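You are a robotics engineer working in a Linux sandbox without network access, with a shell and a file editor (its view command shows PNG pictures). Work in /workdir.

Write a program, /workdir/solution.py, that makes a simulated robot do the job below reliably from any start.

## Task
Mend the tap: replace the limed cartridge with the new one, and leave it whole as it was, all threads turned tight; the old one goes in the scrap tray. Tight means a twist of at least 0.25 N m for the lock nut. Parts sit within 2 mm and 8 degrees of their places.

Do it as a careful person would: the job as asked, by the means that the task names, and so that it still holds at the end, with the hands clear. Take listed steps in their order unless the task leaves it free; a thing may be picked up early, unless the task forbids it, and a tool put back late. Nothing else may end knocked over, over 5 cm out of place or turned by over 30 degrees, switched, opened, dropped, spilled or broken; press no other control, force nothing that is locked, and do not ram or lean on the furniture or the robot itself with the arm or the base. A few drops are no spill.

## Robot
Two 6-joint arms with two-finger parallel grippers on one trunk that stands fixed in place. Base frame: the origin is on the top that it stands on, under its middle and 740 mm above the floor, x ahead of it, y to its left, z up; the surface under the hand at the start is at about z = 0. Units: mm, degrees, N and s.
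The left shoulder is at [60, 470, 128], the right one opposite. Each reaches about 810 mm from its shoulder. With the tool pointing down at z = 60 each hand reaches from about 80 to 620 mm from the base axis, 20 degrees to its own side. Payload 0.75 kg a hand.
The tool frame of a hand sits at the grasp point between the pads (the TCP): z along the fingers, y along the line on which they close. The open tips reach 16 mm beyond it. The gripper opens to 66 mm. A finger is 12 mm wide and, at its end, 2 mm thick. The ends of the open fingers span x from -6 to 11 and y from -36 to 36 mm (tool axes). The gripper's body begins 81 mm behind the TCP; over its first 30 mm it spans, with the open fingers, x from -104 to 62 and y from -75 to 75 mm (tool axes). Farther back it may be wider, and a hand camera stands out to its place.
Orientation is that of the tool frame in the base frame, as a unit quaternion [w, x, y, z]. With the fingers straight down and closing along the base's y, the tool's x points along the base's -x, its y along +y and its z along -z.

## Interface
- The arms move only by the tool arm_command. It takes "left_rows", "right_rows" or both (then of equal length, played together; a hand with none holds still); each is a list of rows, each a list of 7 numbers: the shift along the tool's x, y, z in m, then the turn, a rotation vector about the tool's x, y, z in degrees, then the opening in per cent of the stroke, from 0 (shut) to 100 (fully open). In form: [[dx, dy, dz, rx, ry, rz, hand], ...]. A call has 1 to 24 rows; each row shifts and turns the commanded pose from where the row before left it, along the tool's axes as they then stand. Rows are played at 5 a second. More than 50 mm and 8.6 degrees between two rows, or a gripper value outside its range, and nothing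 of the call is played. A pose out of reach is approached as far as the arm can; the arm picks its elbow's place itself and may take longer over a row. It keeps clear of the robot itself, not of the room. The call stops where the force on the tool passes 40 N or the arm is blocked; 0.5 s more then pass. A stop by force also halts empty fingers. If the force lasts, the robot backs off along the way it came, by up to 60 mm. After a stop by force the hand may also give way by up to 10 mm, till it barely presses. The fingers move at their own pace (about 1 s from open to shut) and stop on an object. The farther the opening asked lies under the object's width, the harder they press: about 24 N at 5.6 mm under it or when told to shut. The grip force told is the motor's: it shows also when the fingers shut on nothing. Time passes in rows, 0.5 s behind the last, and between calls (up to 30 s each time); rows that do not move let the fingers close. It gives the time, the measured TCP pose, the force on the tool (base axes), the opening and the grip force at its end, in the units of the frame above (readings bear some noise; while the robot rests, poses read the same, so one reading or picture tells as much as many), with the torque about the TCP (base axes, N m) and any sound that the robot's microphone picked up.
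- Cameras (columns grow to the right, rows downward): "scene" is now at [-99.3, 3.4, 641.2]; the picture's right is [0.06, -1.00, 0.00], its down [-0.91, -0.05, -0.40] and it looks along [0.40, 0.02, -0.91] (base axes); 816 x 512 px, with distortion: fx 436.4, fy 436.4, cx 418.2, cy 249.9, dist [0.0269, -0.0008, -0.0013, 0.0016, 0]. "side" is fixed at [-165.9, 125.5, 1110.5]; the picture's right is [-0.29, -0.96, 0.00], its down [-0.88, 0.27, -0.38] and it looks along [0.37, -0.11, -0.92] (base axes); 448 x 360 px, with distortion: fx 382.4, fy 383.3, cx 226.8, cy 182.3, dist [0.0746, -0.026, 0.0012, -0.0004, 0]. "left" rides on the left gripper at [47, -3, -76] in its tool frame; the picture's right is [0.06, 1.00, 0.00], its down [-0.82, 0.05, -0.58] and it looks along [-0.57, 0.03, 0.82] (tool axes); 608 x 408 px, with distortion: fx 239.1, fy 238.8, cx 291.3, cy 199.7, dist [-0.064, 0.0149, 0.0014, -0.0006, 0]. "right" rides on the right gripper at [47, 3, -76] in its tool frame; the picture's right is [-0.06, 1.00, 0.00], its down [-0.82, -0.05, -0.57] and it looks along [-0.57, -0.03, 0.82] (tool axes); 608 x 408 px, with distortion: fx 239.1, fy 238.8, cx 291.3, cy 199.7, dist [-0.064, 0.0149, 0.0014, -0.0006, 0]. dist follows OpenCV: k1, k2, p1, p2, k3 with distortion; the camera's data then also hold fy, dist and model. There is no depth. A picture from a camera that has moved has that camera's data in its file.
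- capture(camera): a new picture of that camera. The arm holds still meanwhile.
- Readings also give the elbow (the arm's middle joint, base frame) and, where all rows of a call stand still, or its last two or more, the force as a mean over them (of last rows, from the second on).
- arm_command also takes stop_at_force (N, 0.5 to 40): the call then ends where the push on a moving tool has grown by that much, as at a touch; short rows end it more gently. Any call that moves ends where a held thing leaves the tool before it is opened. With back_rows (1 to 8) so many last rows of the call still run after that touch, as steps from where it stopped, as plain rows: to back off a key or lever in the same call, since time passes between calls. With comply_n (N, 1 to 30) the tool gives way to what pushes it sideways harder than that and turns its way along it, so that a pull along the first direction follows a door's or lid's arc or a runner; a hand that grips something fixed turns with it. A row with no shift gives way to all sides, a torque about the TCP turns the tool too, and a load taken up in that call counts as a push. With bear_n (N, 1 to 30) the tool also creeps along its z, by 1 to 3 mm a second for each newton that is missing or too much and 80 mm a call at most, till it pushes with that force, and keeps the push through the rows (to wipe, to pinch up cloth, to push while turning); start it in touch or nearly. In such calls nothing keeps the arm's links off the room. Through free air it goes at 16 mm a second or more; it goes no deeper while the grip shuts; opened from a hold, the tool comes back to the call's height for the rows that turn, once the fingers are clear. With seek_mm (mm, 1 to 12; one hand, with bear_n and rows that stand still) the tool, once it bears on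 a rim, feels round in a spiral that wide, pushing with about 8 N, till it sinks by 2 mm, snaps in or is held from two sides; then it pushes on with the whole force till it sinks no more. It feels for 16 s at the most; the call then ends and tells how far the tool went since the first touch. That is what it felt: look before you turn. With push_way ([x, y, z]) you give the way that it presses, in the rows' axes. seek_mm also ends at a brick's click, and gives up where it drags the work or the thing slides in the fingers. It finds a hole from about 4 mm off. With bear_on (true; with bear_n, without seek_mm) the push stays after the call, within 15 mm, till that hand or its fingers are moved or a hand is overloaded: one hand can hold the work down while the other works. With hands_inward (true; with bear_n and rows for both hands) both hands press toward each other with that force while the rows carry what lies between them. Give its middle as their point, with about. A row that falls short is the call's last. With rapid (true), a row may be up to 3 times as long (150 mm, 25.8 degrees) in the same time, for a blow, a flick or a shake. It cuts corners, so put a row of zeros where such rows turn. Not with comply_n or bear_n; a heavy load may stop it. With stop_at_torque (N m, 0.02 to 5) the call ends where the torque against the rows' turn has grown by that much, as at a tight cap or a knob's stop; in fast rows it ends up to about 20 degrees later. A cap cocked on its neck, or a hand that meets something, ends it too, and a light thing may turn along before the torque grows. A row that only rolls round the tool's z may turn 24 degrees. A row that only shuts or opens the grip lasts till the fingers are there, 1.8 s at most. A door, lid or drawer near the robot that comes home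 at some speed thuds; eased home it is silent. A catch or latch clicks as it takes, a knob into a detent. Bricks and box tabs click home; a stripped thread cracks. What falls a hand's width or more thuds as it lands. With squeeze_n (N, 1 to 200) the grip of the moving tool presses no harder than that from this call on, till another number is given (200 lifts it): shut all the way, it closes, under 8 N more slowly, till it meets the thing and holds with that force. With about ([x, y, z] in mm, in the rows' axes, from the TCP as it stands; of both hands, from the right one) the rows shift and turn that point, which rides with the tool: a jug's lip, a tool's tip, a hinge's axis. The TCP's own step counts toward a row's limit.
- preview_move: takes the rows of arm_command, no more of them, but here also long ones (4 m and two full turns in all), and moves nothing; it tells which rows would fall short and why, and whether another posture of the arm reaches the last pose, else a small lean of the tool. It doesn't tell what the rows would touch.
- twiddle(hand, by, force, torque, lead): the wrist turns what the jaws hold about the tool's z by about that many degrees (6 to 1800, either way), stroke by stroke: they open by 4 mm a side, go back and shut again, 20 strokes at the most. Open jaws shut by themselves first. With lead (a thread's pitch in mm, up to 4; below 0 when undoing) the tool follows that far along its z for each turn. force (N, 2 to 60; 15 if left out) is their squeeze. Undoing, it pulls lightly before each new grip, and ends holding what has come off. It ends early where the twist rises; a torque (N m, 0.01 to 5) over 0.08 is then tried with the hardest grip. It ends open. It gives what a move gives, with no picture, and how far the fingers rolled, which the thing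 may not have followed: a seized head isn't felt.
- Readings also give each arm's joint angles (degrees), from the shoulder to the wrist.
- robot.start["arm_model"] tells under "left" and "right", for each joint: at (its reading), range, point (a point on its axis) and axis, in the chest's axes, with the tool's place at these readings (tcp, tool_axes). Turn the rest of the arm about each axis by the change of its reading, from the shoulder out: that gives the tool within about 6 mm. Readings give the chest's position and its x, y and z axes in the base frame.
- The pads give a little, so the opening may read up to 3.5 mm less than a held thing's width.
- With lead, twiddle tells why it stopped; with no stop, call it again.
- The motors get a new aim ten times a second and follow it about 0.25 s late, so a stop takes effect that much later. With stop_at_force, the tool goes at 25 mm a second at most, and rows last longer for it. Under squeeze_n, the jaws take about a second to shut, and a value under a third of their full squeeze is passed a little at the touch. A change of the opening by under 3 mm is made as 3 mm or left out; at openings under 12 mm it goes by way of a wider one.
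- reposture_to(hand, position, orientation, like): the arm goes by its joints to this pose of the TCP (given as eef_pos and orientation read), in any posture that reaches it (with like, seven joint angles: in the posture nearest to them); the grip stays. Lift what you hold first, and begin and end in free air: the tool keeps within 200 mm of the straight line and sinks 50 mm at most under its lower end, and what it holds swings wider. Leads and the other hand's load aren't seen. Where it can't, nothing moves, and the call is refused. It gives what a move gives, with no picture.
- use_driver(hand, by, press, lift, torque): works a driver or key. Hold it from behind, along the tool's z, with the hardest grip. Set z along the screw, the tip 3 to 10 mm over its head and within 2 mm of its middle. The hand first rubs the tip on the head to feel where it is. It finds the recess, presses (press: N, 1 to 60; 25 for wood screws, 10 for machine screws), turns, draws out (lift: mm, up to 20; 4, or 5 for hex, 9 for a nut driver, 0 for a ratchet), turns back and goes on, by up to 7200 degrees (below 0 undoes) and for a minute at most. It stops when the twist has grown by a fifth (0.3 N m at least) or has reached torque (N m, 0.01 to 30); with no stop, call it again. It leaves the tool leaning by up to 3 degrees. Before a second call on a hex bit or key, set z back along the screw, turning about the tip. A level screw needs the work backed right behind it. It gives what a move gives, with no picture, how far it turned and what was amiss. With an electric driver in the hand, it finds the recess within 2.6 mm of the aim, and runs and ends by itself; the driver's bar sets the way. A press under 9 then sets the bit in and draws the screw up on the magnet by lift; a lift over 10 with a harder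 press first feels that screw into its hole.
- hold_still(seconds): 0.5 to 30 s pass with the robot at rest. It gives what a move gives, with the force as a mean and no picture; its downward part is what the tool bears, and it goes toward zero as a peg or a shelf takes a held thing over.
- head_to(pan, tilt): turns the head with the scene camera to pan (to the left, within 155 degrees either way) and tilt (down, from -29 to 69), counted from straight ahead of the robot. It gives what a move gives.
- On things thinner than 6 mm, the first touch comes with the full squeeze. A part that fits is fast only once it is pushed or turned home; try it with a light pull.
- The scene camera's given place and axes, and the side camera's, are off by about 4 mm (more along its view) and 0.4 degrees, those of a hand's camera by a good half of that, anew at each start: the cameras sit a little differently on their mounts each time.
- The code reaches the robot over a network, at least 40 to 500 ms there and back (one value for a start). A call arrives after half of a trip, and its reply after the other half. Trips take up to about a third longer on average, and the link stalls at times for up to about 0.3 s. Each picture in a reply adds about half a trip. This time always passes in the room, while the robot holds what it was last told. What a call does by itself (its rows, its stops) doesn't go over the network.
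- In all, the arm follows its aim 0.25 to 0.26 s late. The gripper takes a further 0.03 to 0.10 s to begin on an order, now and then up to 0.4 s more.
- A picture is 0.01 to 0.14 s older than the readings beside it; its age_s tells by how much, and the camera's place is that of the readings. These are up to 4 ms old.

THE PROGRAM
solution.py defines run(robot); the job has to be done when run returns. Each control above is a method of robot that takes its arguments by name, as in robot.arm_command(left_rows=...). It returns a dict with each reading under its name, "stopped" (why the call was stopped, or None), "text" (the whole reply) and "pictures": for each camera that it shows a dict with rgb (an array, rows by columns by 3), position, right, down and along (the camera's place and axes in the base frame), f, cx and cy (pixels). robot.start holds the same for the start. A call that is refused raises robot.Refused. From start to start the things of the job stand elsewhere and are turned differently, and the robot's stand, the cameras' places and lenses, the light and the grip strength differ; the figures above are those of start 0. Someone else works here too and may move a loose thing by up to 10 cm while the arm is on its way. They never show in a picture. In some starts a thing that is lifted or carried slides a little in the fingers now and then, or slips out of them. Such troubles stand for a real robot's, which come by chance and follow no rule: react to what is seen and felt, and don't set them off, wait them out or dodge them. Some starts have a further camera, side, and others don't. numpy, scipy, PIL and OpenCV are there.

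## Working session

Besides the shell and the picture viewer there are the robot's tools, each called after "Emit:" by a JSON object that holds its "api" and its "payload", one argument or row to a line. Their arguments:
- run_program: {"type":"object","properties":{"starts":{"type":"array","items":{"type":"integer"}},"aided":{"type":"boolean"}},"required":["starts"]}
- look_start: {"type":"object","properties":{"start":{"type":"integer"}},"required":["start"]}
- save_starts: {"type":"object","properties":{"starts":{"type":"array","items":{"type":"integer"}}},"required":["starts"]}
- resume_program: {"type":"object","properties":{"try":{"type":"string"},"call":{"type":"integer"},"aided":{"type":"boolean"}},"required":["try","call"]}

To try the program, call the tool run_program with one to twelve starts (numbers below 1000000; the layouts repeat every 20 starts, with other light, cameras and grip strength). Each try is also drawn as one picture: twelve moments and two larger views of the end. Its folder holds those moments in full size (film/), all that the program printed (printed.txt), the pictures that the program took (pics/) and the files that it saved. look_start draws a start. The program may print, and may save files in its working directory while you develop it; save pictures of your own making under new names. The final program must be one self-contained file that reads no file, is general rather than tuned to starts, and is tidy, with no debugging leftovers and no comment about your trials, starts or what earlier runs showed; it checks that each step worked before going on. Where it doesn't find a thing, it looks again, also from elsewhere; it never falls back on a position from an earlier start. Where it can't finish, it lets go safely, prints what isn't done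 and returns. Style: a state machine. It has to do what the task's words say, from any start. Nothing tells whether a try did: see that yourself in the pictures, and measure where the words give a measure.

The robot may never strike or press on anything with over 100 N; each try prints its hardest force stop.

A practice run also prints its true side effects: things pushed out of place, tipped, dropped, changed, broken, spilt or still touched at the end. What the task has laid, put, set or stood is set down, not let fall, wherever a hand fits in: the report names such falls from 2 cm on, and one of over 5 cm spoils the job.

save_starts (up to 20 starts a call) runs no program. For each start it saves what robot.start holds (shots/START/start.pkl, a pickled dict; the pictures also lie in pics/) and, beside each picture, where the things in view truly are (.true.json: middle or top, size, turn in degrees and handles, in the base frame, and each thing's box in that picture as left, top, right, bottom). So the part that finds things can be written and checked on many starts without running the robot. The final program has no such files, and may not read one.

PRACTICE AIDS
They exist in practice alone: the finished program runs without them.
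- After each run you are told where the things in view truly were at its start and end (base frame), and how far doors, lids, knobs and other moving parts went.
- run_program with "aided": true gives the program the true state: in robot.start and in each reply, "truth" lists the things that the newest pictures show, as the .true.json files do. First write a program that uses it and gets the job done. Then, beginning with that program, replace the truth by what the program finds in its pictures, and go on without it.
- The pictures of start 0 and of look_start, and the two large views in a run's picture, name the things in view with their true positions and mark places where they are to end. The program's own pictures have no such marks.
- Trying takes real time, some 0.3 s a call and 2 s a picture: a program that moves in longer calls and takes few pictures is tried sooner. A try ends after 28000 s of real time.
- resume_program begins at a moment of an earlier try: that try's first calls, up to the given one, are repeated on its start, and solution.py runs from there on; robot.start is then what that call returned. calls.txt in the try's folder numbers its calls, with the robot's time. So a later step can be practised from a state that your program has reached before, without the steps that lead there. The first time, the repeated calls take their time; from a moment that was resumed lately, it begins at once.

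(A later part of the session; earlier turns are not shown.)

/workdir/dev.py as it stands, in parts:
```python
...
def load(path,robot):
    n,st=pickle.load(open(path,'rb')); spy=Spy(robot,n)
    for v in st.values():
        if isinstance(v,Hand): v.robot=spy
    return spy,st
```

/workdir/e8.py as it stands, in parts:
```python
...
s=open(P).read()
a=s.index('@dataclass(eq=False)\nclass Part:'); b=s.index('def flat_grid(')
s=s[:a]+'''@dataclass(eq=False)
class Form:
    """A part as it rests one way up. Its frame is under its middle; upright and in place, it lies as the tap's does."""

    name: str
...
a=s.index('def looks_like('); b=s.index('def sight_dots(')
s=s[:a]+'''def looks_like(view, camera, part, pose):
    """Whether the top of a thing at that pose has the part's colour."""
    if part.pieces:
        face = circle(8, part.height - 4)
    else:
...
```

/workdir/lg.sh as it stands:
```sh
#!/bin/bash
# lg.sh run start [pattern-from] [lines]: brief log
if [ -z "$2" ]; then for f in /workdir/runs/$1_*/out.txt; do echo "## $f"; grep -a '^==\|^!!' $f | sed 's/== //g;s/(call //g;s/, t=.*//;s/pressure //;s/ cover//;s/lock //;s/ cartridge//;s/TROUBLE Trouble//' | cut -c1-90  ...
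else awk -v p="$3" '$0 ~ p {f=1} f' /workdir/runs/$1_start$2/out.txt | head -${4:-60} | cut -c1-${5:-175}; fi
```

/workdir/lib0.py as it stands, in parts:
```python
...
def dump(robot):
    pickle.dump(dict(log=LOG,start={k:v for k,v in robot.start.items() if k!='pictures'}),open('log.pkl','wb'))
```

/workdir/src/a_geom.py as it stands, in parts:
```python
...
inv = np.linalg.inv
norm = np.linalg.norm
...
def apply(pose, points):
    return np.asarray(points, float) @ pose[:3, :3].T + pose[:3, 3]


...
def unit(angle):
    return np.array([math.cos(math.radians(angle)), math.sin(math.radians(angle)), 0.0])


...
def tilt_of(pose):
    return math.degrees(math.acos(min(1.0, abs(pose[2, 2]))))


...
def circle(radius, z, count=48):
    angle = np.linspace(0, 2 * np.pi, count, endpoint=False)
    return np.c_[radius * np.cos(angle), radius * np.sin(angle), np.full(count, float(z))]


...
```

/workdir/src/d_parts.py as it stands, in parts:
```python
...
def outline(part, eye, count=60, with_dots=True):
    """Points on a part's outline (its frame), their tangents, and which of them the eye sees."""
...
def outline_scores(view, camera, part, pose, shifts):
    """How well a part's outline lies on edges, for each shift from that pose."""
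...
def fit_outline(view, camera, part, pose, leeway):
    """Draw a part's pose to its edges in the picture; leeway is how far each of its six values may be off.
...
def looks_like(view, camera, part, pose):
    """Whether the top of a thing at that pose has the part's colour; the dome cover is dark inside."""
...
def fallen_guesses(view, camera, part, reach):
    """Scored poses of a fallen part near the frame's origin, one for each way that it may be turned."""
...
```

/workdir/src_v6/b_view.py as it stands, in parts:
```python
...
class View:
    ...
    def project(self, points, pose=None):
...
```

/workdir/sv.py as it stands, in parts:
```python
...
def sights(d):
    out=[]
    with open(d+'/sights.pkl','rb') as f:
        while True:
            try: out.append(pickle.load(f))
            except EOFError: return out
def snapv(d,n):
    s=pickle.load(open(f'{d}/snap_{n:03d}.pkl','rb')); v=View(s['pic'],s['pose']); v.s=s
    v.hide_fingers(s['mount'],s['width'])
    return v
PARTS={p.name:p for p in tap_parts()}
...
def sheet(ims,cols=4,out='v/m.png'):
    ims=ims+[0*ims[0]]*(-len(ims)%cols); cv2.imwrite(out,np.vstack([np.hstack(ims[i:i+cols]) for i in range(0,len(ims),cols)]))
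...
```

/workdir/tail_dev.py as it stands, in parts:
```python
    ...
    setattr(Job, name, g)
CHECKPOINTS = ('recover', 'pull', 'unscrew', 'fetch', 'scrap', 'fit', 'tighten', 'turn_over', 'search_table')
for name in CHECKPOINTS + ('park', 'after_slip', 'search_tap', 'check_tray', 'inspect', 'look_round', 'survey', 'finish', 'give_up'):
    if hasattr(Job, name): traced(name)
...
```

Emit:
{"api": "run_program", "payload": {
  "starts": [3,9,14,18],
  "aided": true
}}

```text
start 3: the program ran to its end; ended at 1297 s after 747 calls; force stops 0; side effects: none; picture: runs/052_start3/film.png
truly, at the start (base frame, mm): cartridge middle [199.0, 155.0, 40.0], turned 49.0 degrees; dome cover middle [338.0, 120.0, 95.0], turned -90.0 degrees; tap lever middle [304.0, 120.0, 132.0], turned -90.0 degrees; scrap tray top [249.0, -147.0, 4.0], turned -61.0 degrees; toilet roll middle [518.0, -500.0, 49.0], turned -11.0 degrees; leaflet middle [564.0, 68.0, 133.0], turned -98.0 degrees
truly, at the end (base frame, mm): cartridge middle [165.0, 201.0, 40.0], turned 93.0 degrees; pressure ring middle [271.0, 250.0, 5.0], turned -105.0 degrees; dome cover middle [366.0, 210.0, 22.0], turned -94.0 degrees; tap lever middle [326.0, 358.0, 17.0], turned -70.0 degrees; lock nut middle [392.0, 273.0, 15.0], turned -35.0 degrees; limed cartridge middle [250.0, -144.0, 22.0], turned -89.0 degrees; scrap tray top [249.0, -147.0, 4.0], turned -61.0 degrees; toilet roll middle [518.0, -500.0, 49.0], turned -11.0 degrees; scrap tray middle [249.0, -147.0, 15.0], turned -61.0 degrees
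Setback: dropped.
The lever is on the table.
Setback: dropped.
The dome cover is on the table.
Setback: dropped.
The lock nut is on the table.
Setback: dropped.
The pressure ring is on the table.
Setback: dropped.
Setback: the limed cartridge is no longer where it was.
The limed cartridge is in the tray.
Setback: dropped.
Setback: something is in the way to the new cartridge.
Setback: something is in the way to the new cartridge.
Setback: something is in the way to the new cartridge.
Setback: the new cartridge has yet to be stood up.
Setback: the lever has yet to be stood up.
Setback: the lever is no longer where it was.
The tap is mended.

start 9: the program ran to its end; ended at 1637 s after 799 calls; force stops 0; side effects: mx limed was dropped, not set down; picture: runs/052_start9/film.png
truly, at the start (base frame, mm): cartridge middle [340.0, 116.0, 40.0], turned 75.0 degrees; dome cover middle [238.0, 170.0, 95.0], turned -90.0 degrees; tap lever middle [204.0, 170.0, 132.0], turned -90.0 degrees; scrap tray top [231.0, -19.0, 4.0], turned -109.0 degrees; toilet roll middle [418.0, -450.0, 49.0], turned -11.0 degrees; leaflet middle [529.0, 116.0, 133.0], turned -87.0 degrees
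truly, at the end (base frame, mm): cartridge middle [328.0, 532.0, 40.0], turned 107.0 degrees; pressure ring middle [269.0, 265.0, 5.0], turned -90.0 degrees; dome cover middle [178.0, 395.0, 19.0], turned -82.0 degrees; tap lever middle [369.0, 287.0, 12.0], turned -87.0 degrees; lock nut middle [318.0, 364.0, 15.0], turned -35.0 degrees; limed cartridge middle [38.0, 71.0, 17.0], turned -161.0 degrees; scrap tray top [231.0, -19.0, 4.0], turned -109.0 degrees; toilet roll middle [418.0, -450.0, 49.0], turned -11.0 degrees
Setback: dropped.
The lever is on the table.
Setback: dropped.
The dome cover is on the table.
Setback: dropped.
The lock nut is on the table.
Setback: dropped.
The pressure ring is on the table.
Setback: dropped.
Setback: the limed cartridge is not in the tray.
Setback: something is in the way to the limed cartridge.
Setback: something is in the way to the limed cartridge.
Setback: something is in the way to the limed cartridge.
Setback: something is in the way to the limed cartridge.
Setback: dropped.
Setback: the new cartridge has yet to be stood up.
Setback: the dome cover is no longer where it was.
Setback: the dome cover is no longer where it was.
Setback: the dome cover is no longer where it was.
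Setback: the lever is not to be found.
Setback: the lever is no longer where it was.
Setback: the lever is no longer where it was.
Setback: the lever is out of reach.
Setback: the lever is no longer where it was.
Setback: the lever is not to be found.
The tap is mended.

start 14: the program ran to its end; ended at 2353 s after 1086 calls; force stops 0; side effects: mx limed was dropped, not set down; mx nut was dropped, not set down; mx lever was dropped, not set down; picture: runs/052_start14/film.png
truly, at the start (base frame, mm): cartridge middle [400.0, 49.0, 40.0], turned -55.0 degrees; dome cover middle [338.0, 170.0, 95.0], turned -90.0 degrees; tap lever middle [304.0, 170.0, 132.0], turned -90.0 degrees; scrap tray top [207.0, -9.0, 4.0], turned -116.0 degrees; leaflet middle [589.0, 233.0, 133.0], turned -97.0 degrees; toilet roll middle [518.0, -450.0, 49.0], turned -11.0 degrees
truly, at the end (base frame, mm): cartridge middle [345.0, 380.0, 40.0], turned -77.0 degrees; pressure ring middle [389.0, 270.0, 18.0], turned -16.0 degrees; dome cover middle [324.0, 281.0, 19.0], turned -88.0 degrees; tap lever middle [146.0, 231.0, 17.0], turned -70.0 degrees; lock nut middle [367.0, 509.0, 15.0], turned -39.0 degrees; limed cartridge middle [177.0, -46.0, 21.0], turned -87.0 degrees; scrap tray top [206.0, -8.0, 4.0], turned -116.0 degrees; toilet roll middle [518.0, -450.0, 49.0], turned -11.0 degrees; leaflet middle [589.0, 233.0, 133.0], turned -97.0 degrees
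Setback: dropped.
The lever is on the table.
Setback: dropped.
The dome cover is on the table.
Setback: dropped.
The lock nut is on the table.
Setback: dropped.
Setback: the pressure ring is not to be found.
The pressure ring is on the table.
Setback: dropped.
The limed cartridge is in the tray.
Setback: dropped.
Setback: the new cartridge has yet to be stood up.
Setback: the pressure ring is not to be found.
Setback: the pressure ring is not to be found.
Setback: the pressure ring is not to be found.
Setback: the pressure ring is not to be found.
Setback: the pressure ring is not to be found.
Setback: the pressure ring is not to be found.
Setback: the lock nut has yet to be stood up.
Setback: the lever is no longer where it was.
Setback: the lever has yet to be stood up.
The tap is mended.

start 18: the program ran to its end; ended at 644 s after 367 calls; force stops 0; side effects: mx limed was dropped, not set down; picture: runs/052_start18/film.png
truly, at the start (base frame, mm): cartridge middle [312.0, 359.0, 40.0], turned -54.0 degrees; dome cover middle [288.0, 220.0, 95.0], turned -90.0 degrees; tap lever middle [254.0, 220.0, 132.0], turned -90.0 degrees; scrap tray top [284.0, -93.0, 4.0], turned -127.0 degrees; toilet roll middle [468.0, -400.0, 49.0], turned -11.0 degrees; leaflet middle [545.0, 284.0, 133.0], turned -75.0 degrees
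truly, at the end (base frame, mm): cartridge middle [338.0, 435.0, 40.0], turned 155.0 degrees; pressure ring middle [241.0, 41.0, 5.0], turned 93.0 degrees; dome cover middle [324.0, 76.0, 19.0], turned -91.0 degrees; tap lever middle [199.0, 121.0, 17.0], turned -84.0 degrees; lock nut middle [98.0, 198.0, 15.0], turned -36.0 degrees; limed cartridge middle [257.0, 186.0, 46.0], turned -20.0 degrees; scrap tray top [284.0, -93.0, 4.0], turned -127.0 degrees; toilet roll middle [468.0, -400.0, 49.0], turned -11.0 degrees; leaflet middle [545.0, 284.0, 133.0], turned -75.0 degrees
Setback: dropped.
The lever is on the table.
Setback: dropped.
The dome cover is on the table.
Setback: dropped.
The lock nut is on the table.
Setback: dropped.
The pressure ring is on the table.
Setback: dropped.
Setback: the limed cartridge is no longer where it was.
Setback: the limed cartridge is no longer where it was.
Setback: the limed cartridge is no longer where it was.
Setback: the limed cartridge is no longer where it was.
Setback: the limed cartridge is no longer where it was.
Setback: dropped.
Setback: the new cartridge has yet to be stood up.
The tap is mended.
```

```bash
cd /workdir && ./lg.sh 052 | sed 's/search_table/st/g;s/after_slip/as/g;s/recover/rec/g;s/ is no longer where it was/ GONE/g;s/!! TROUBLE Slip dropped;//g;s/!! DROP[^;]*;//g' | cut -c1-2600
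```

```text
## /workdir/runs/052_start14/out.txt
look_round lever 0;survey lever 0;pull lever 24;park lever 32;as lever 35;st lever 38;pull dome 58;park dome 67;as dome 70;st dome 73;unscrew nut 81;pull nut 125;park nut 133;as nut 136;st nut 139;pull ring 147;park ring 162;as ring 165;st ring 168;!!  the ring is not to be found;rec ring 309;pull limed 310;scrap limed 320;as limed 323;check_tray limed 326;fetch new 330;fit new 349;as new 350;search_tap new 353;st new 357;fetch new 365;park new 387;!!  the new has yet to be stood up;rec new 397;fetch new 398;turn_over new 415;!! UPRIGHT new;rec ring 523;rec ring 561;rec ring 657;rec ring 696;rec ring 791;!! GAVE UP ring;fetch nut 830;park nut 849;!!  the nut has yet to be stood up;rec nut 857;fetch nut 858;turn_over nut 877;!! UPRIGHT nut;!! UPRIGHT dome;fetch lever 935;!!  the lever GONE;rec lever 948;fetch lever 950;park lever 968;!!  the lever has yet to be stood up;rec lever 977;fetch lever 978;turn_over lever 1065;!! UPRIGHT lever;finish  1084;
## /workdir/runs/052_start18/out.txt
look_round lever 0;survey lever 0;pull lever 24;park lever 33;as lever 36;st lever 39;pull dome 47;park dome 57;as dome 60;st dome 63;unscrew nut 67;pull nut 112;park nut 120;as nut 123;st nut 126;pull ring 134;park ring 148;as ring 151;st ring 154;pull limed 162;scrap limed 171;as limed 174;st limed 177;fetch limed 181;!!  the limed GONE;rec limed 189;fetch limed 191;!!  the limed GONE;rec limed 199;fetch limed 201;!!  the limed GONE;rec limed 209;fetch limed 211;!!  the limed GONE;rec limed 223;fetch limed 225;!!  the limed GONE;!! GAVE UP limed;fetch new 240;fit new 258;as new 259;search_tap new 262;st new 266;fetch new 274;park new 295;!!  the new has yet to be stood up;rec new 305;fetch new 306;turn_over new 325;!! UPRIGHT new;!! UPRIGHT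 ring;!! UPRIGHT nut;!! UPRIGHT dome;!! UPRIGHT lever;finish  365;
## /workdir/runs/052_start3/out.txt
look_round lever 0;survey lever 0;pull lever 24;park lever 32;as lever 35;st lever 38;pull dome 62;park dome 71;as dome 74;st dome 77;unscrew nut 85;pull nut 127;park nut 133;as nut 136;st nut 139;pull ring 147;park ring 161;as ring 164;st ring 167;pull limed 171;scrap limed 180;as limed 183;st limed 186;fetch limed 190;scrap limed 208;fetch limed 220;!!  the limed GONE;rec limed 233;fetch limed 235;scrap limed 252;check_tray limed 269;fetch new 275;fit new 295;as new 296;st new 299;fetch new 327;!!  something is in the way to the new;rec new 343;fetch new 345;!!  something is in the way to the new;rec new 360;fetch new 362;!!  something is in the way to the new;rec new 377;fetch new 379;park new 399;!!  the new has yet to be stood up;rec new 408;fetch new 409;turn_over new 426;!! UPRIGHT new;!! UPRIGHT ring;!! UPRIGHT nut;!! UPRIGHT dome;fetch lever 466;park lever 630;!!  the lever has yet to be stood up;rec lever 639;fetch lever 640;!!  the lever GONE;rec lever 677;fetch lever 679;turn_over lever 721;!! UPRIGHT lever;finish  746;
## /workdir/runs/052_start9/out.txt
look_round lever 0;survey lever 0;pull lever 24;park lever 33;as lever 36;st lever 39;pull dome 43;park dome 53;as dome 56;st dome 59;unscrew nut 67;pull nut 110;park nut 120;as nut 123;st nut 126;pull ring 134;park ring 147;as ring 150;st ring 153;pull limed 157;scrap limed 167;as limed 170;check_tray limed 173;!!  the limed is not in the tray;rec limed 177;fetch limed 178;!!  something is in the way to the limed;rec limed 190;fetch limed 192;!!  something is in the way to the limed;rec limed 200;fetch limed 202;!!  something is in the way to the limed;rec limed 210;fetch limed 212;!!  something is in the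 way to the limed;!! GAVE UP limed;fetch new 222;fit new 241;as new 242;search_tap new 245;st new 249;fetch new 257;park new 275;!!  the new has yet to be stood up;rec new 285;fetch new 286;turn_over new 304;!! UPRIGHT new;!! UPRIGHT ring;!! UPRIGHT nut;fetch dome 337;!!  the dome GONE;rec dome 353;fetch dome 359;!!  the dome GONE;rec dome 367;fetch dome 373;!!  the dome GONE;rec dome 381;!! UPRIGHT dome;fetch lever 391;!!  the lever is not to be found;rec lever 535;fetch lever 536;!!  the lever GONE;rec lever 555;fetch lever 557;!!  the lever GONE;rec lever 570;fetch lever 572;!!  the lever is out of reach;rec lever 582;fetch lever 609;!!  the lever GONE;rec lever 650;fetch lever 652;!!  the lever is not to be found;!! GAVE UP lever;finish  799;
```

```bash
cd /workdir && ./lg.sh 052 3 '== fetch new cartridge .call 327' 26 190 | sed 's/  */ /g'; echo; ./lg.sh 052 3 '== turn_over new' 22 150 | sed 's/  */ /g'; echo; ./lg.sh 052 3 '== turn_over lever' 26 150 | sed 's/  */ /g'
```

```text
== fetch new cartridge (call 327, t=541)
 [328] l1 opening=66 [-59.7 116.6 182.5][0.1 -0.5] y-136.6 F=[ 3 -3 1] Mz=0.02 w=66.1 
 [329] l8 [-4.4 121.9 179.4][-0.2 -0.1] y-92.2 F=[-4 4 -2] Mz=-0.06 w=66.1 
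 [331] LOOK cartridge=[ -5.9 133.8 18. ]/179.0/t90
 sight_cartridge new cartridge: None (0.0,)
 sight_fallen new cartridge: [-2.9 150. 0.9][-0.1 -0.8] y87.9 (0.79,)
 identify tipped 90
 [332] l2 [-1.7 148.6 184.][-0.1 -0.1] y-91.8 F=[ 5 -4 1] Mz=0.07 w=66.1 
 [333] l8 sforce=12 [-3.5 146.3 75.4][0.1 -0.] y-92.8 F=[2 1 2] Mz=-0.05 w=66.1 
 [335] LOOK cartridge=[ -5.9 133.8 18. ]/179.0/t90
 sight_fallen new cartridge: [-2.7 150.8 2.][-0. -1.1] y88.4 (0.68,)
 [336] l1 opening=52 [-4.1 146.1 73.8][0. -0.1] y-92.8 F=[ 1 -1 2] Mz=-0.04 w=52.1 
 [337] l2 sforce=12 [-3.1 150.5 56.6][-0.2 0.1] y-91.4 F=[2 0 2] Mz=-0.03 w=52.1 
 [339] LOOK cartridge=[ -5.9 133.8 18. ]/179.0/t90
 sight_fallen new cartridge: [-2.9 150.8 1.8][-0. -1.8] y88.6 (0.75,)
 [340] l3 sforce=12 [-3.6 149. 47.9][0.2 -0.] y-91.1 F=[1 0 0] Mz=-0.06 w=52.1 STOP row 3 (left hand): the force on the tool changed by as {'stopped in row 3 (left hand)': "the force on the
 [341] l2 sforce=15 [-3. 148.8 47.8][0.3 -0.1] y-91.3 F=[0 0 1] Mz=-0.04 w=51.7 STOP row 2 (left hand): the force on the tool changed by as {'stopped in row 2 (left hand)': "the force on th
 [342] l2 sforce=19 [-1.2 147.8 47.7][0.8 -0.5] y-91.4 F=[ 0 -1 2] Mz=-0.03 w=52.1 STOP row 2 (left hand): the force on the tool changed by as {'stopped in row 2 (left hand)': "the force o
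 [343] l2 sforce=24 [-1.7 148. 47.6][0.7 -0.2] y-91.9 F=[-5 3 17] Mz=0.24 w=51.3 
!! TROUBLE Trouble something is in the way to the new cartridge
== recover new cartridge (call 343, t=566)
 [344] l1 opening=65.3 [-2.8 146.6 47.7][0.5 -0.4] y-92.2 F=[-8 4 17] Mz=0.15 w=64.2 
 [345] l14 [-3.3 147.9 178.6][0.7 -0.4] y-92.5 F=[ 0 0 -3] Mz=0.03 w=65.4 
== fetch new cartridge (call 345, t=571)
 [346] l1 opening=66 [-3. 147.8 179.4][0.7 -0.4] y-92.5 F=[-2 1 -2] Mz=0.04 w=65.4 
 [347] l2 [-5.3 123. 182.][0.2 -0.1] y-91.6 F=[-4 5 -2] Mz=-0.08 w=65.4 

== turn_over new cartridge (call 426, t=708)
 [427] l24 [-170.4 88.4 53.6][-11.9 -21.] y-119.3 F=[ 1 -4 -1] Mz=0.05 w=33.4 
 [428] l9 [-168.2 91. 50.9][-21.4 -38.4] y-119.1 F=[ 1 -1 2] Mz=0.05 w=33.4 
 [429] l2 [-169.6 91.2 48.6][-21.6 -38.5] y-119.1 F=[ 1 -2 2] Mz=-0.03 w=33.4 
 [430] l2 [-168.9 91.1 45.9][-21.5 -38.5] y-119.0 F=[ 0 -1 1] Mz=-0.05 w=33.4 
 [431] l2 [-168.6 90.7 44.5][-21.5 -38.6] y-118.9 F=[2 0 2] Mz=-0.02 w=33.4 
 [432] l2 [-169.4 91.4 42.2][-21.6 -38.6] y-119.1 F=[2 0 2] Mz=-0.01 w=33.4 
 [433] l2 [-169. 91.1 39.9][-21.5 -38.6] y-118.9 F=[1 0 2] Mz=-0.06 w=33.4 
 [434] l2 [-168.6 91. 37.7][-21.3 -38.7] y-118.7 F=[1 0 2] Mz=-0.07 w=33.4 
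 [435] l2 [-168.8 91.4 34.][-21.3 -38.6] y-118.7 F=[ 2 -1 3] Mz=-0.07 w=33.4 
 [436] l2 [-168.9 91. 31.1][-21.4 -38.7] y-118.6 F=[ 0 -1 1] Mz=0.06 w=33.4 
 [437] l2 [-169.1 90.5 30.3][-21.5 -38.7] y-118.8 F=[-1 0 5] Mz=0.01 w=33.4 
 [438] l2 [-168.5 89.4 30.1][-21.4 -39.1] y-118.7 F=[ 0 2 11] Mz=0.07 w=33.4 
 [439] l1 opening=45.4 [-169.9 89. 31.5][-21.8 -39.2] y-119.0 F=[1 0 0] Mz=-0.04 w=45.6 
 [440] l23 [-172.3 85.7 79.3][-0.2 0.5] y-118.8 F=[-2 4 -2] Mz=-0.05 w=45.6 
 [441] l1 opening=66 [-171.7 85.1 80.][-0.1 0.6] y-118.7 F=[-1 4 0] Mz=-0.05 w=65.7 
 [442] l11 [-172.9 85.1 180.1][-0. 0.8] y-118.7 F=[-1 1 -3] Mz=0.01 w=65.7 
 [443] l2 [-184.2 61.9 181.2][0.1 0.4] y-119.3 F=[-1 5 -2] Mz=-0.06 w=65.7 
 [445] LOOK cartridge=[-174.9 81.8 40. ]/93.0/t0
 sight_cartridge new cartridge: [-172.7 79.6 -0.6][0.8 1.7] y-176.6 (1.51,)
 sight_fallen new cartridge: None (0.0,)
 identify tipped 0

== turn_over lever (call 721, t=1253)
 [722] l24 [-19. 229.9 117.][3.4 3.1] y-148.4 F=[-4 2 -3] Mz=0.01 w=42.9 
 [723] l24 [11.4 244.4 70.9][-34. -21.] y-148.4 F=[ 5 -1 0] Mz=0.04 w=42.6 
 [724] l14 [25.9 256.2 35.][-28.7 -17.5] y-148.4 F=[-5 0 0] Mz=0.06 w=42.6 
 [725] l2 [26.5 253.2 33.7][-28.9 -18.3] y-148.0 F=[-4 0 -1] Mz=-0.03 w=42.6 
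 [726] l2 [25.8 253.3 31.7][-29.3 -18.4] y-148.1 F=[-5 0 0] Mz=0.01 w=42.6 
 [727] l2 [26. 253.3 31.7][-29.2 -18.3] y-148.1 F=[-1 0 1] Mz=0.03 w=42.6 
 [728] l2 [25.1 253.2 29.9][-29.5 -18.3] y-148.2 F=[-2 1 0] Mz=0.01 w=42.6 
 [729] l2 [24.6 253.3 27.7][-29.8 -18.4] y-148.3 F=[-1 -1 0] Mz=-0.01 w=42.6 
 [730] l2 [25. 253.2 24.8][-29.8 -18.4] y-148.1 F=[-1 1 1] Mz=-0.01 w=42.6 
 [731] l2 [25.6 253.1 23.2][-29.8 -18.5] y-148.2 F=[-1 0 1] Mz=0.02 w=42.6 
 [732] l2 [24.9 252.9 20.9][-30. -18.5] y-148.1 F=[ 0 -1 0] Mz=0.05 w=42.6 
 [733] l2 [24.8 252.8 20.2][-30.1 -18.5] y-148.3 F=[-1 1 4] Mz=0.07 w=42.6 
 [734] l2 [24.7 252.9 20.2][-30. -18.6] y-148.4 F=[1 1 6] Mz=0.01 w=42.6 
 [735] l2 [24.7 253.1 20.1][-30.1 -18.9] y-148.2 F=[ 1 1 11] Mz=-0.07 w=42.6 
 [736] l1 opening=54.6 [23.4 253. 21.][-30.5 -19.] y-148.3 F=[-3 0 0] Mz=0.02 w=54.3 
 [737] l14 [21.6 248.9 71.8][-0.4 -0.1] y-148.9 F=[ 4 -1 0] Mz=-0.06 w=54.3 
 [738] l1 opening=66 [22.1 248.8 71.8][0.1 -0.2] y-148.8 F=[ 4 -2 -1] Mz=0.04 w=66.1 
 [739] l12 [19.5 249.8 179.8][0.1 -0.] y-148.7 F=[-2 -1 -3] Mz=-0.04 w=66.1 
 [740] l2 [0.9 237.2 185.][0.2 -0.] y-148.8 F=[ 4 -1 1] Mz=-0.04 w=66.1 
 [742] LOOK tap lever=[-13.9 238.8 17. ]/-70.0/t0
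 sight_dots lever: [20.2 249.8 -0.2][0. 0.] y20.8
 identify tipped 0
 [743] l1 opening=66 [0.5 237.3 184.8][0.1 0.] y-148.8 F=[ 4 -1 1] Mz=-0.07 w=66.1 
 [744] l3 [-4.6 241.3 181.5][0. -0.] y-158.9 F=[ 4 -3 2] Mz=0.06 w=66.1 
 [746] LOOK tap lever=[-13.9 238.8 17. ]/-70.0/t0
```

```bash
cd /workdir && grep -a -A400 '== fetch lever (call 466' runs/052_start3/out.txt | grep -a -v '^ \[' | sed 's/  */ /g' | cut -c1-130 | head -50; ./lg.sh 052 9 '== fetch limed' 18 200 | sed 's/  */ /g'
```

```text
== fetch lever (call 466, t=773)
 [470] LOOK tap lever=[113.1 266.8 12. ]/-66.0/t176
 sight_fallen lever: None (0.0,)
 identify None
 sight_dots lever: None
 [474] LOOK tap lever=[113.1 266.8 12. ]/-66.0/t176
 sight_dots lever: None
 sight_fallen lever: None (0.0,)
 identify None
 sight_dots lever: None
 [478] LOOK tap lever=[113.1 266.8 12. ]/-66.0/t176
 sight_dots lever: None
 sight_fallen lever: None (0.0,)
 identify None
 sight_dots lever: None
 [482] LOOK tap lever=[113.1 266.8 12. ]/-66.0/t176
 sight_dots lever: None
 sight_fallen lever: None (0.0,)
 identify None
 sight_dots lever: None
 [486] LOOK tap lever=[113.1 266.8 12. ]/-66.0/t176
 sight_dots lever: None
 sight_fallen lever: None (0.0,)
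 identify None
 sight_dots lever: None
 [490] LOOK tap lever=[113.1 266.8 12. ]/-66.0/t176
 sight_dots lever: None
 sight_fallen lever: None (0.0,)
 identify None
 sight_dots lever: None
 [494] LOOK tap lever=[113.1 266.8 12. ]/-66.0/t176
 sight_dots lever: None
 sight_fallen lever: None (0.0,)
 identify None
 sight_dots lever: None
 [498] LOOK tap lever=[113.1 266.8 12. ]/-66.0/t176
 sight_dots lever: None
 sight_fallen lever: None (0.0,)
 identify None
 sight_dots lever: None
 [503] LOOK tap lever=[113.1 266.8 12. ]/-66.0/t176
 sight_dots lever: None
 sight_fallen lever: None (0.0,)
 identify None
 sight_dots lever: None
 [507] LOOK tap lever=[113.1 266.8 12. ]/-66.0/t176
 sight_dots lever: None
 sight_fallen lever: None (0.0,)
 identify None
 sight_dots lever: None
== fetch limed cartridge (call 178, t=310)
 [179] l1 opening=66 [-32.6 -189.2 182.3][-0.1 0.3] y179.6 F=[-2 7 -2] Mz=-0.06 w=65.9 
 [180] l4 [-26.9 -147.1 179.1][0. -0.] y-179.6 F=[ 2 -9 3] Mz=0.08 w=65.9 
 [182] LOOK limed cartridge=[-198.4 -98.2 17. ]/-161.0/t90
 sight_cartridge limed cartridge: None (0.52,)
 sight_fallen limed cartridge: None (0.0,)
 identify None
 sight_cartridge limed cartridge: None (0.61,)
 [183] l1 opening=66 [-26.5 -146.4 179.6][0.1 0.] y-179.6 F=[ 1 -6 2] Mz=0.03 w=65.9 
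 [184] l8 [-123.8 -70. 184.3][0.3 -0.3] y-149.9 F=[ 2 -6 2] Mz=-0.08 w=65.9 
 [186] LOOK limed cartridge=[-198.4 -98.2 17. ]/-161.0/t90
 sight_cartridge limed cartridge: None (0.84,)
 sight_fallen limed cartridge: [-192.8 -115. 2.2][0.2 -0.7] y-70.7 (0.8,)
 identify tipped 90
 [187] l16 [-193.3 -111. 181.3][4.4 -11.4] y109.5 F=[-1 -2 3] Mz=0.09 w=65.9 
 [188] l8 sforce=12 [-191.3 -111.3 94.6][4.3 -11.4] y109.5 F=[ 0 -1 3] Mz=-0.07 w=65.9 {'left hand out of reach, approached as far as the arm can': "row 7 (row 7: the arm would meet the robot's body
 [189] l2 sforce=15 [-191.2 -110.6 93.6][4.3 -11.4] y109.5 F=[ 0 -1 2] Mz=-0.04 w=65.9 {'left hand out of reach, approached as far as the arm can': "row 1 (row 1: the arm would meet the robot's body
 [190] l2 sforce=19 [-191.1 -110.4 93.4][4.3 -11.3] y109.5 F=[-1 1 2] Mz=0.0 w=65.9 {'left hand out of reach, approached as far as the arm can': "row 1 (row 1: the arm would meet the robot's body; 
```

```bash
cd /workdir && grep -a 'LOOK' runs/052_start9/out.txt | awk -F'[][]' '$2>336 && $2<392 || $2>535 && $2<660 {print}' | sed 's/  */ /g' | cut -c1-70 | tr '\n' ';' | cut -c1-1500; grep -a -A45 '== fetch dome cover (call 337' runs/052_start9/out.txt | grep -a -v '^ \[' | sed 's/  */ /g' | cut -c1-130 | head -30; cat > show.py <<'EOF'
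import cv2,numpy as np,sys
fs=[a.split(':') for a in sys.argv[1:]]
ims=[cv2.imread(f'runs/{r}_start{s}/snap_{int(n):03d}.png')[:300,76:532] for r,s,n in fs]
for im,f in zip(ims,fs): im[:]=(255*(im/255)**.8); cv2.putText(im,':'.join(f),(3,14),0,.5,(0,255,255),1)
ims+=[0*ims[0]]*(-len(ims)%3)
cv2.imwrite('v/m.png',np.vstack([np.hstack(ims[i:i+3]) for i in range(0,len(ims),3)]))
EOF
python3 show.py 052:3:339 052:3:470 052:9:352 052:9:395 052:18:188 052:14:172
```

```text
 [337] LOOK lock nut=[ 81.6 194.8 15. ]/-35.0/t0; [341] LOOK dome cover=[-58.4 225.8 19. ]/-82.0/t0; [345] LOOK dome cover=[-58.4 225.8 19. ]/-82.0/t0; [349] LOOK dome cover=[-58.4 225.8 19. ]/-82.0/t0; [353] LOOK dome cover=[-58.4 225.8 19. ]/-82.0/t0; [359] LOOK dome cover=[-58.4 225.8 19. ]/-82.0/t0; [363] LOOK dome cover=[-58.4 225.8 19. ]/-82.0/t0; [367] LOOK dome cover=[-58.4 225.8 19. ]/-82.0/t0; [373] LOOK dome cover=[-58.4 225.8 19. ]/-82.0/t0; [377] LOOK dome cover=[-58.4 225.8 19. ]/-82.0/t0; [381] LOOK dome cover=[-58.4 225.8 19. ]/-82.0/t0; [387] LOOK dome cover=[-58.4 225.8 19. ]/-82.0/t0; [391] LOOK dome cover=[-58.4 225.8 19. ]/-82.0/t0; [544] LOOK tap lever=[132.6 117.8 12. ]/-87.0/t176; [549] LOOK tap lever=[132.6 117.8 12. ]/-87.0/t176; [555] LOOK tap lever=[132.6 117.8 12. ]/-87.0/t176; [561] LOOK tap lever=[132.6 117.8 12. ]/-87.0/t176; [565] LOOK tap lever=[132.6 117.8 12. ]/-87.0/t176; [570] LOOK tap lever=[132.6 117.8 12. ]/-87.0/t176; [576] LOOK tap lever=[132.6 117.8 12. ]/-87.0/t176; [581] LOOK tap lever=[132.6 117.8 12. ]/-87.0/t176; [588] LOOK tap lever=[132.6 117.8 12. ]/-87.0/t176; [592] LOOK tap lever=[132.6 117.8 12. ]/-87.0/t176; [596] LOOK tap lever=[132.6 117.8 12. ]/-87.0/t176; [600] LOOK tap lever=[132.6 117.8 12. ]/-87.0/t176; [605] LOOK tap lever=[132.6 117.8 12. ]/-87.0/t176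; [609] LOOK tap lever=[132.6 117.8 12. ]/-87.0/t176; [614] LOOK tap lever=[132.6 117.8 12. ]/-87.0/t176; [618] LOOK tap lever=[132.6 117.8 12. ]/-87.0/t176; [623] 
== fetch dome cover (call 337, t=648)
 [341] LOOK dome cover=[-58.4 225.8 19. ]/-82.0/t0
 sight_round dome cover: None (0.22, 0.44, True)
 identify None
 [345] LOOK dome cover=[-58.4 225.8 19. ]/-82.0/t0
 sight_round dome cover: None (0.27, 0.44, True)
 sight_fallen dome cover: None (0.52,)
 sight_round dome cover: None (0.22, 0.37, True)
 identify None
 [349] LOOK dome cover=[-58.4 225.8 19. ]/-82.0/t0
 sight_round dome cover: [104.8 114.9 -3.8][-0. 0.1] y0.2 (0.28, 0.48, True)
 sight_fallen dome cover: None (0.48,)
 sight_round dome cover: None (0.24, 0.44, True)
 identify tipped 0
 [353] LOOK dome cover=[-58.4 225.8 19. ]/-82.0/t0
 sight_round dome cover: None (0.22, 0.4, True)
!! TROUBLE Trouble the dome cover is no longer where it was
== recover dome cover (call 353, t=682)
 [359] LOOK dome cover=[-58.4 225.8 19. ]/-82.0/t0
 sight_round dome cover: None (0.28, 0.39, True)
 sight_fallen dome cover: [106.1 116.7 -1.3][0.1 -0.1] y128.6 (0.55,)
 sight_round dome cover: None (0.23, 0.33, True)
 identify tipped 90
== fetch dome cover (call 359, t=691)
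 [363] LOOK dome cover=[-58.4 225.8 19. ]/-82.0/t0
 sight_round dome cover: [104.7 115.2 -3.2][-0. 0.] y128.6 (0.3, 0.45, True)
 sight_fallen dome cover: None (0.5,)
 sight_round dome cover: None (0.22, 0.4, True)
 identify tipped 0
 [367] LOOK dome cover=[-58.4 225.8 19. ]/-82.0/t0[ WARN:0@0.017] global loadsave.cpp:275 findDecoder imread_('runs/052_start9/snap_352.png'): can't open/read file: check file path/integrity
Traceback (most recent call last):
  File "/workdir/show.py", line 3, in <module>
    ims=[cv2.imread(f'runs/{r}_start{s}/snap_{int(n):03d}.png')[:300,76:532] for r,s,n in fs]
         ~~~~~~~~~~~~~~~~~~~~~~~~~~~~~~~~~~~~~~~~~~~~~~~~~~~~~~^^^^^^^^^^^^^
TypeError: 'NoneType' object is not subscriptable
```

View /workdir/v/m.png

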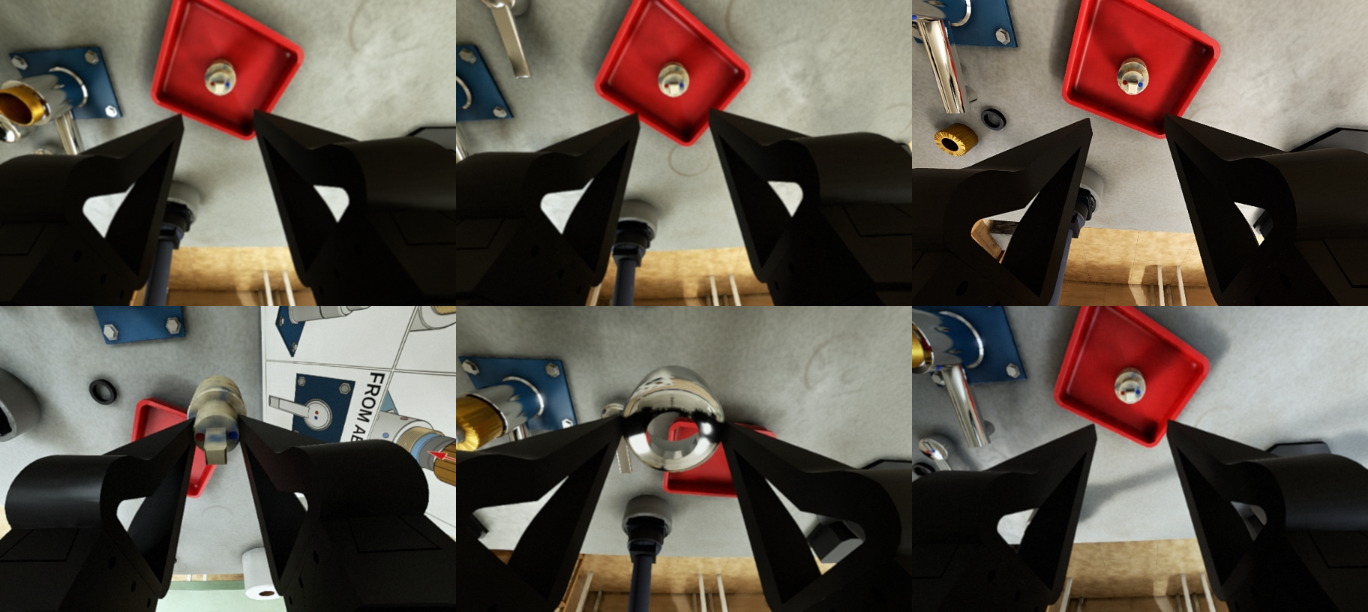

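```bash
cd /workdir && ls runs/052_start9/snap_39*.png runs/052_start18/snap_18*.png runs/052_start14/snap_17*.png | tr '\n' ' '; python3 show.py 052:3:339 052:3:470 052:9:353 052:9:555 052:18:189 052:14:172
```

```text
runs/052_start14/snap_172.png runs/052_start14/snap_176.png runs/052_start18/snap_181.png runs/052_start18/snap_185.png runs/052_start18/snap_189.png runs/052_start9/snap_391.png runs/052_start9/snap_395.png runs/052_start9/snap_399.png 
```

View /workdir/v/m.png

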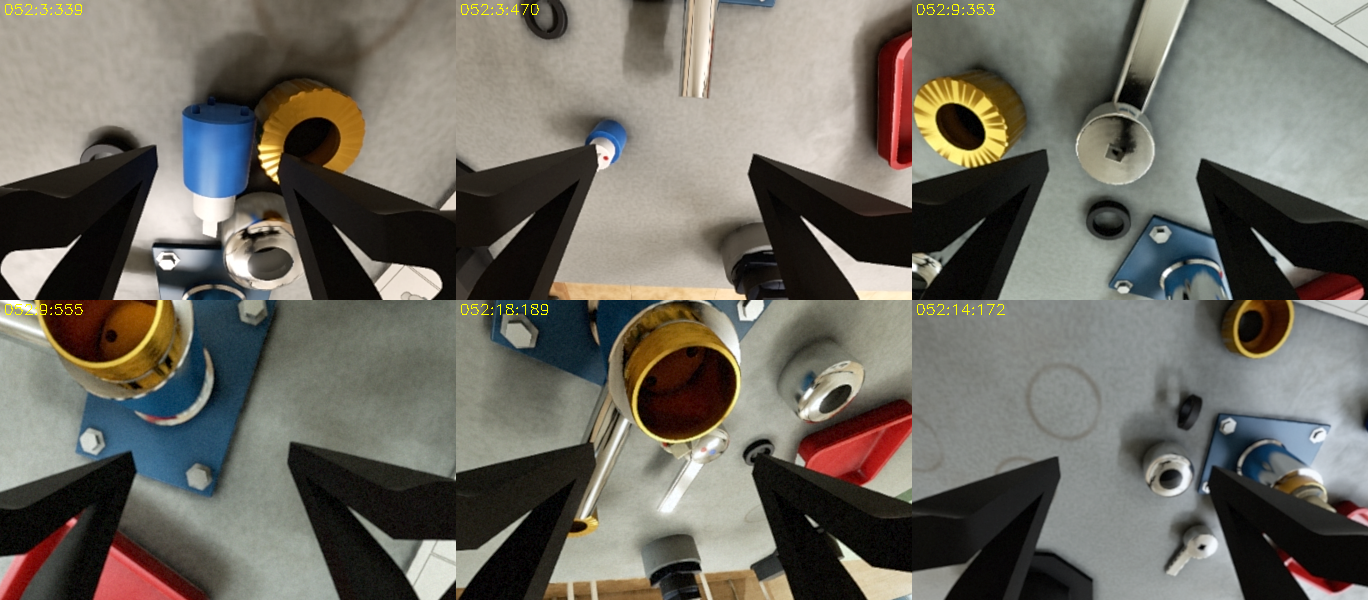

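```bash
cd /workdir && cat > t45.py <<'EOF'
from sv import *
import multiprocessing as mp
NAME={'lever':'tap lever','new cartridge':'cartridge'}
def one(d):
    res=[]
    for name,n,cam,pn,a,k,r in sights(d):
        if name!='sight_fallen': continue
        v=snapv(d,n); form=PARTS[pn]; guess,reach,doubt=a
        t=[t for t in v.s['truth'] or [] if t['name']==NAME.get(pn[0],pn[0])]
        true=bool(t) and abs(t[0]['tilt']-form.tipped)<30
        if true:
            ax=unit(t[0]['yaw']+90); c=np.array(t[0]['centre'])*[1,1,0]
            off={'lever':34,'dome cover':0,'lock nut':0}.get(pn[0],17)
            true=min(norm((c+s*off*ax-guess[:3,3])[:2]) for s in (1,-1))<reach+5
        local=inv(guess)@v.pose; best=None
        for score,pose in sorted(fallen_guesses(v,local,form,reach),key=lambda e:-e[0])[:4]:
            like=looks_like(v,local,form,pose)
            p,share=fit_outline(v,local,form,pose,np.array([4,4,doubt+1,.3,2,8]))
            e=(bool(like),round(float(share+score),2),round(float(score),2),round(float(share),2),round(float(outline_scores(v,local,form,p,np.zeros((1,3)))[0]),2),round(tilt_of(p),1),round(p[2,3],1))
            best=e if best is None else max(best,e)
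        res.append((pn[0],true,reach>20,best,d[5:],n,v.s['side']))
    return res
if __name__=='__main__':
    with mp.Pool(2) as p: R=sum(p.map(one,sorted(glob.glob('runs/052_*'))),[])
    pickle.dump(R,open('fallen.pkl','wb'))
    for name in sorted({r[0] for r in R}):
        T=sorted((r[3][2:5],r[3][0],r[2],r[4][4:],r[5]) for r in R if r[0]==name and r[1]); F=sorted((r[3][1:],r[4][4:],r[5],r[6][0]) for r in R if r[0]==name and not r[1] and r[3][0])
        print(name,len(T),len(F)); print('  T',*T[:7]); print('  F',*F[-6:])
EOF
time python3 t45.py | sed "s/np.float64//g;s/'//g;s/start//g"
```

```text
dome cover 0 16
  T
  F ((1.01, 0.51, 0.5, 0.25, 0.5, (0.7)), 14, 77, l) ((1.02, 0.45, 0.57, 0.25, 0.4, (-1.4)), 9, 373, l) ((1.03, 0.46, 0.57, 0.23, 0.6, (1.5)), 9, 391, l) ((1.03, 0.48, 0.55, 0.25, 0.1, (-1.3)), 9, 359, l) ((1.06, 0.58, 0.48, 0.29, 0.6, (-1.4)), 3, 466, l) ((1.07, 0.51, 0.55, 0.25, 0.4, (0.5)), 18, 67, l)
lever 29 138
  T ((0.33, 0.71, 0.41), True, False, 3, 624) ((0.36, 0.58, 0.29), True, True, 3, 581) ((0.37, 0.46, 0.33), True, True, 9, 412) ((0.37, 0.63, 0.26), True, True, 3, 652) ((0.37, 0.71, 0.45), True, False, 3, 620) ((0.38, 0.66, 0.34), True, True, 3, 644) ((0.39, 0.81, 0.29), True, True, 3, 683)
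  F ((1.02, 0.46, 0.56, 0.19, 0.4, (-1.2)), 9, 565, r) ((1.02, 0.5, 0.52, 0.32, 1.0, (-1.1)), 14, 1019, l) ((1.03, 0.48, 0.55, 0.25, 0.7, (0.9)), 9, 646, l) ((1.05, 0.43, 0.62, 0.19, 0.2, (-0.6)), 9, 609, l) ((1.05, 0.52, 0.53, 0.24, 0.1, (1.0)), 9, 399, l) ((1.08, 0.45, 0.63, 0.22, 0.7, (5.9)), 9, 549, r)
limed cartridge 14 6
  T ((0.43, 0.54, 0.19), True, False, 3, 233) ((0.53, 0.56, 0.36), True, False, 3, 247) ((0.56, 0.7, 0.52), True, False, 3, 229) ((0.57, 0.7, 0.48), True, False, 3, 203) ((0.58, 0.71, 0.48), True, False, 3, 243) ((0.62, 0.73, 0.51), True, False, 3, 199) ((0.67, 0.81, 0.6), True, True, 3, 194)
  F ((0.79, 0.38, 0.41, 0.26, 0.1, (-1.4)), 18, 230, l) ((0.84, 0.41, 0.44, 0.38, 0.3, (-0.0)), 18, 205, l) ((0.85, 0.34, 0.51, 0.27, 0.0, (1.6)), 18, 185, l) ((0.88, 0.41, 0.46, 0.34, 0.2, (1.5)), 18, 195, l) ((0.91, 0.41, 0.51, 0.37, 0.7, (-2.1)), 18, 215, l) ((0.92, 0.37, 0.55, 0.27, 0.3, (0.8)), 18, 181, l)
lock nut 0 7
  T
  F ((0.98, 0.56, 0.42, 0.32, 0.0, (-0.9)), 3, 143, l) ((1.03, 0.52, 0.51, 0.26, 0.0, (0.4)), 18, 134, l) ((1.03, 0.58, 0.46, 0.26, 0.2, (-0.8)), 14, 147, l) ((1.04, 0.57, 0.47, 0.3, 0.4, (1.2)), 14, 925, l) ((1.04, 0.58, 0.46, 0.24, 0.2, (0.0)), 14, 863, l) ((1.1, 0.56, 0.54, 0.32, 0.1, (-0.4)), 9, 134, l)
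new cartridge 36 8
  T ((0.63, 0.83, 0.65), True, True, 3, 327) ((0.73, 0.63, 0.47), True, False, 9, 299) ((0.73, 0.71, 0.52), True, False, 9, 295) ((0.73, 0.9, 0.62), True, True, 14, 365) ((0.74, 0.6, 0.33), True, False, 18, 319) ((0.74, 0.72, 0.49), True, False, 18, 289) ((0.75, 0.75, 0.51), True, True, 18, 274)
  F ((0.78, 0.41, 0.36, 0.26, 0.1, (1.3)), 3, 315, l) ((0.79, 0.4, 0.39, 0.22, 0.4, (-0.7)), 3, 307, l) ((0.79, 0.41, 0.38, 0.23, 0.3, (0.5)), 3, 311, l) ((0.85, 0.38, 0.47, 0.22, 0.2, (0.9)), 18, 270, l) ((0.9, 0.36, 0.54, 0.2, 0.2, (-0.0)), 3, 323, l) ((1.59, 0.86, 0.72, 0.46, 0.6, (-0.1)), 14, 410, l)
real	0m47.816s
user	1m19.527s
sys	0m0.384s
```

```bash
cd /workdir && cat > t46.py <<'EOF'
from sv import *
R=pickle.load(open('fallen.pkl','rb')); form=PARTS['lever',180]; ims=[]
S=[r for r in R if r[0]=='lever' and r[1]]
for r in S[::len(S)//12][:12]:
    d='runs/'+r[4]; name,n,cam,pn,a,k,res=[s for s in sights(d) if s[1]==r[5] and s[0]=='sight_fallen'][0]
    v=snapv(d,n); guess,reach,doubt=a; local=inv(guess)@v.pose
    score,pose=max(fallen_guesses(v,local,form,reach),key=lambda e:e[0])
    p,share=fit_outline(v,local,form,pose,np.array([4,4,doubt+1,.3,2,8]))
    P=guess@p; c=v.project(apply(P,[35,0,15])); e=norm(v.project(apply(P,[[-22,0,26],[90,0,0]]))-c,axis=1).max()*1.15
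    k=330/(2*e); M=np.array([[k,0,165-k*c[0]],[0,k,165-k*c[1]]])
    im=cv2.warpAffine((255*(np.clip(v.rgb,0,255)/255)**.8).astype(np.uint8)[:,:,::-1],M,(330,330),flags=cv2.INTER_CUBIC)
    loc=inv(P)@v.pose; pts,_,seen=outline(form,loc[:3,3])
    for q in v.project(pts[seen],loc): cv2.circle(im,tuple((M@[*q,1]).round().astype(int)),1,(0,255,0),-1)
    cv2.putText(im,f'{r[4][9:]}:{n} {score:.2f} {share:.2f}',(3,14),0,.5,(0,255,255),1); ims.append(im)
sheet(ims,4)
EOF
python3 t46.py
```

```text
(no output)
```

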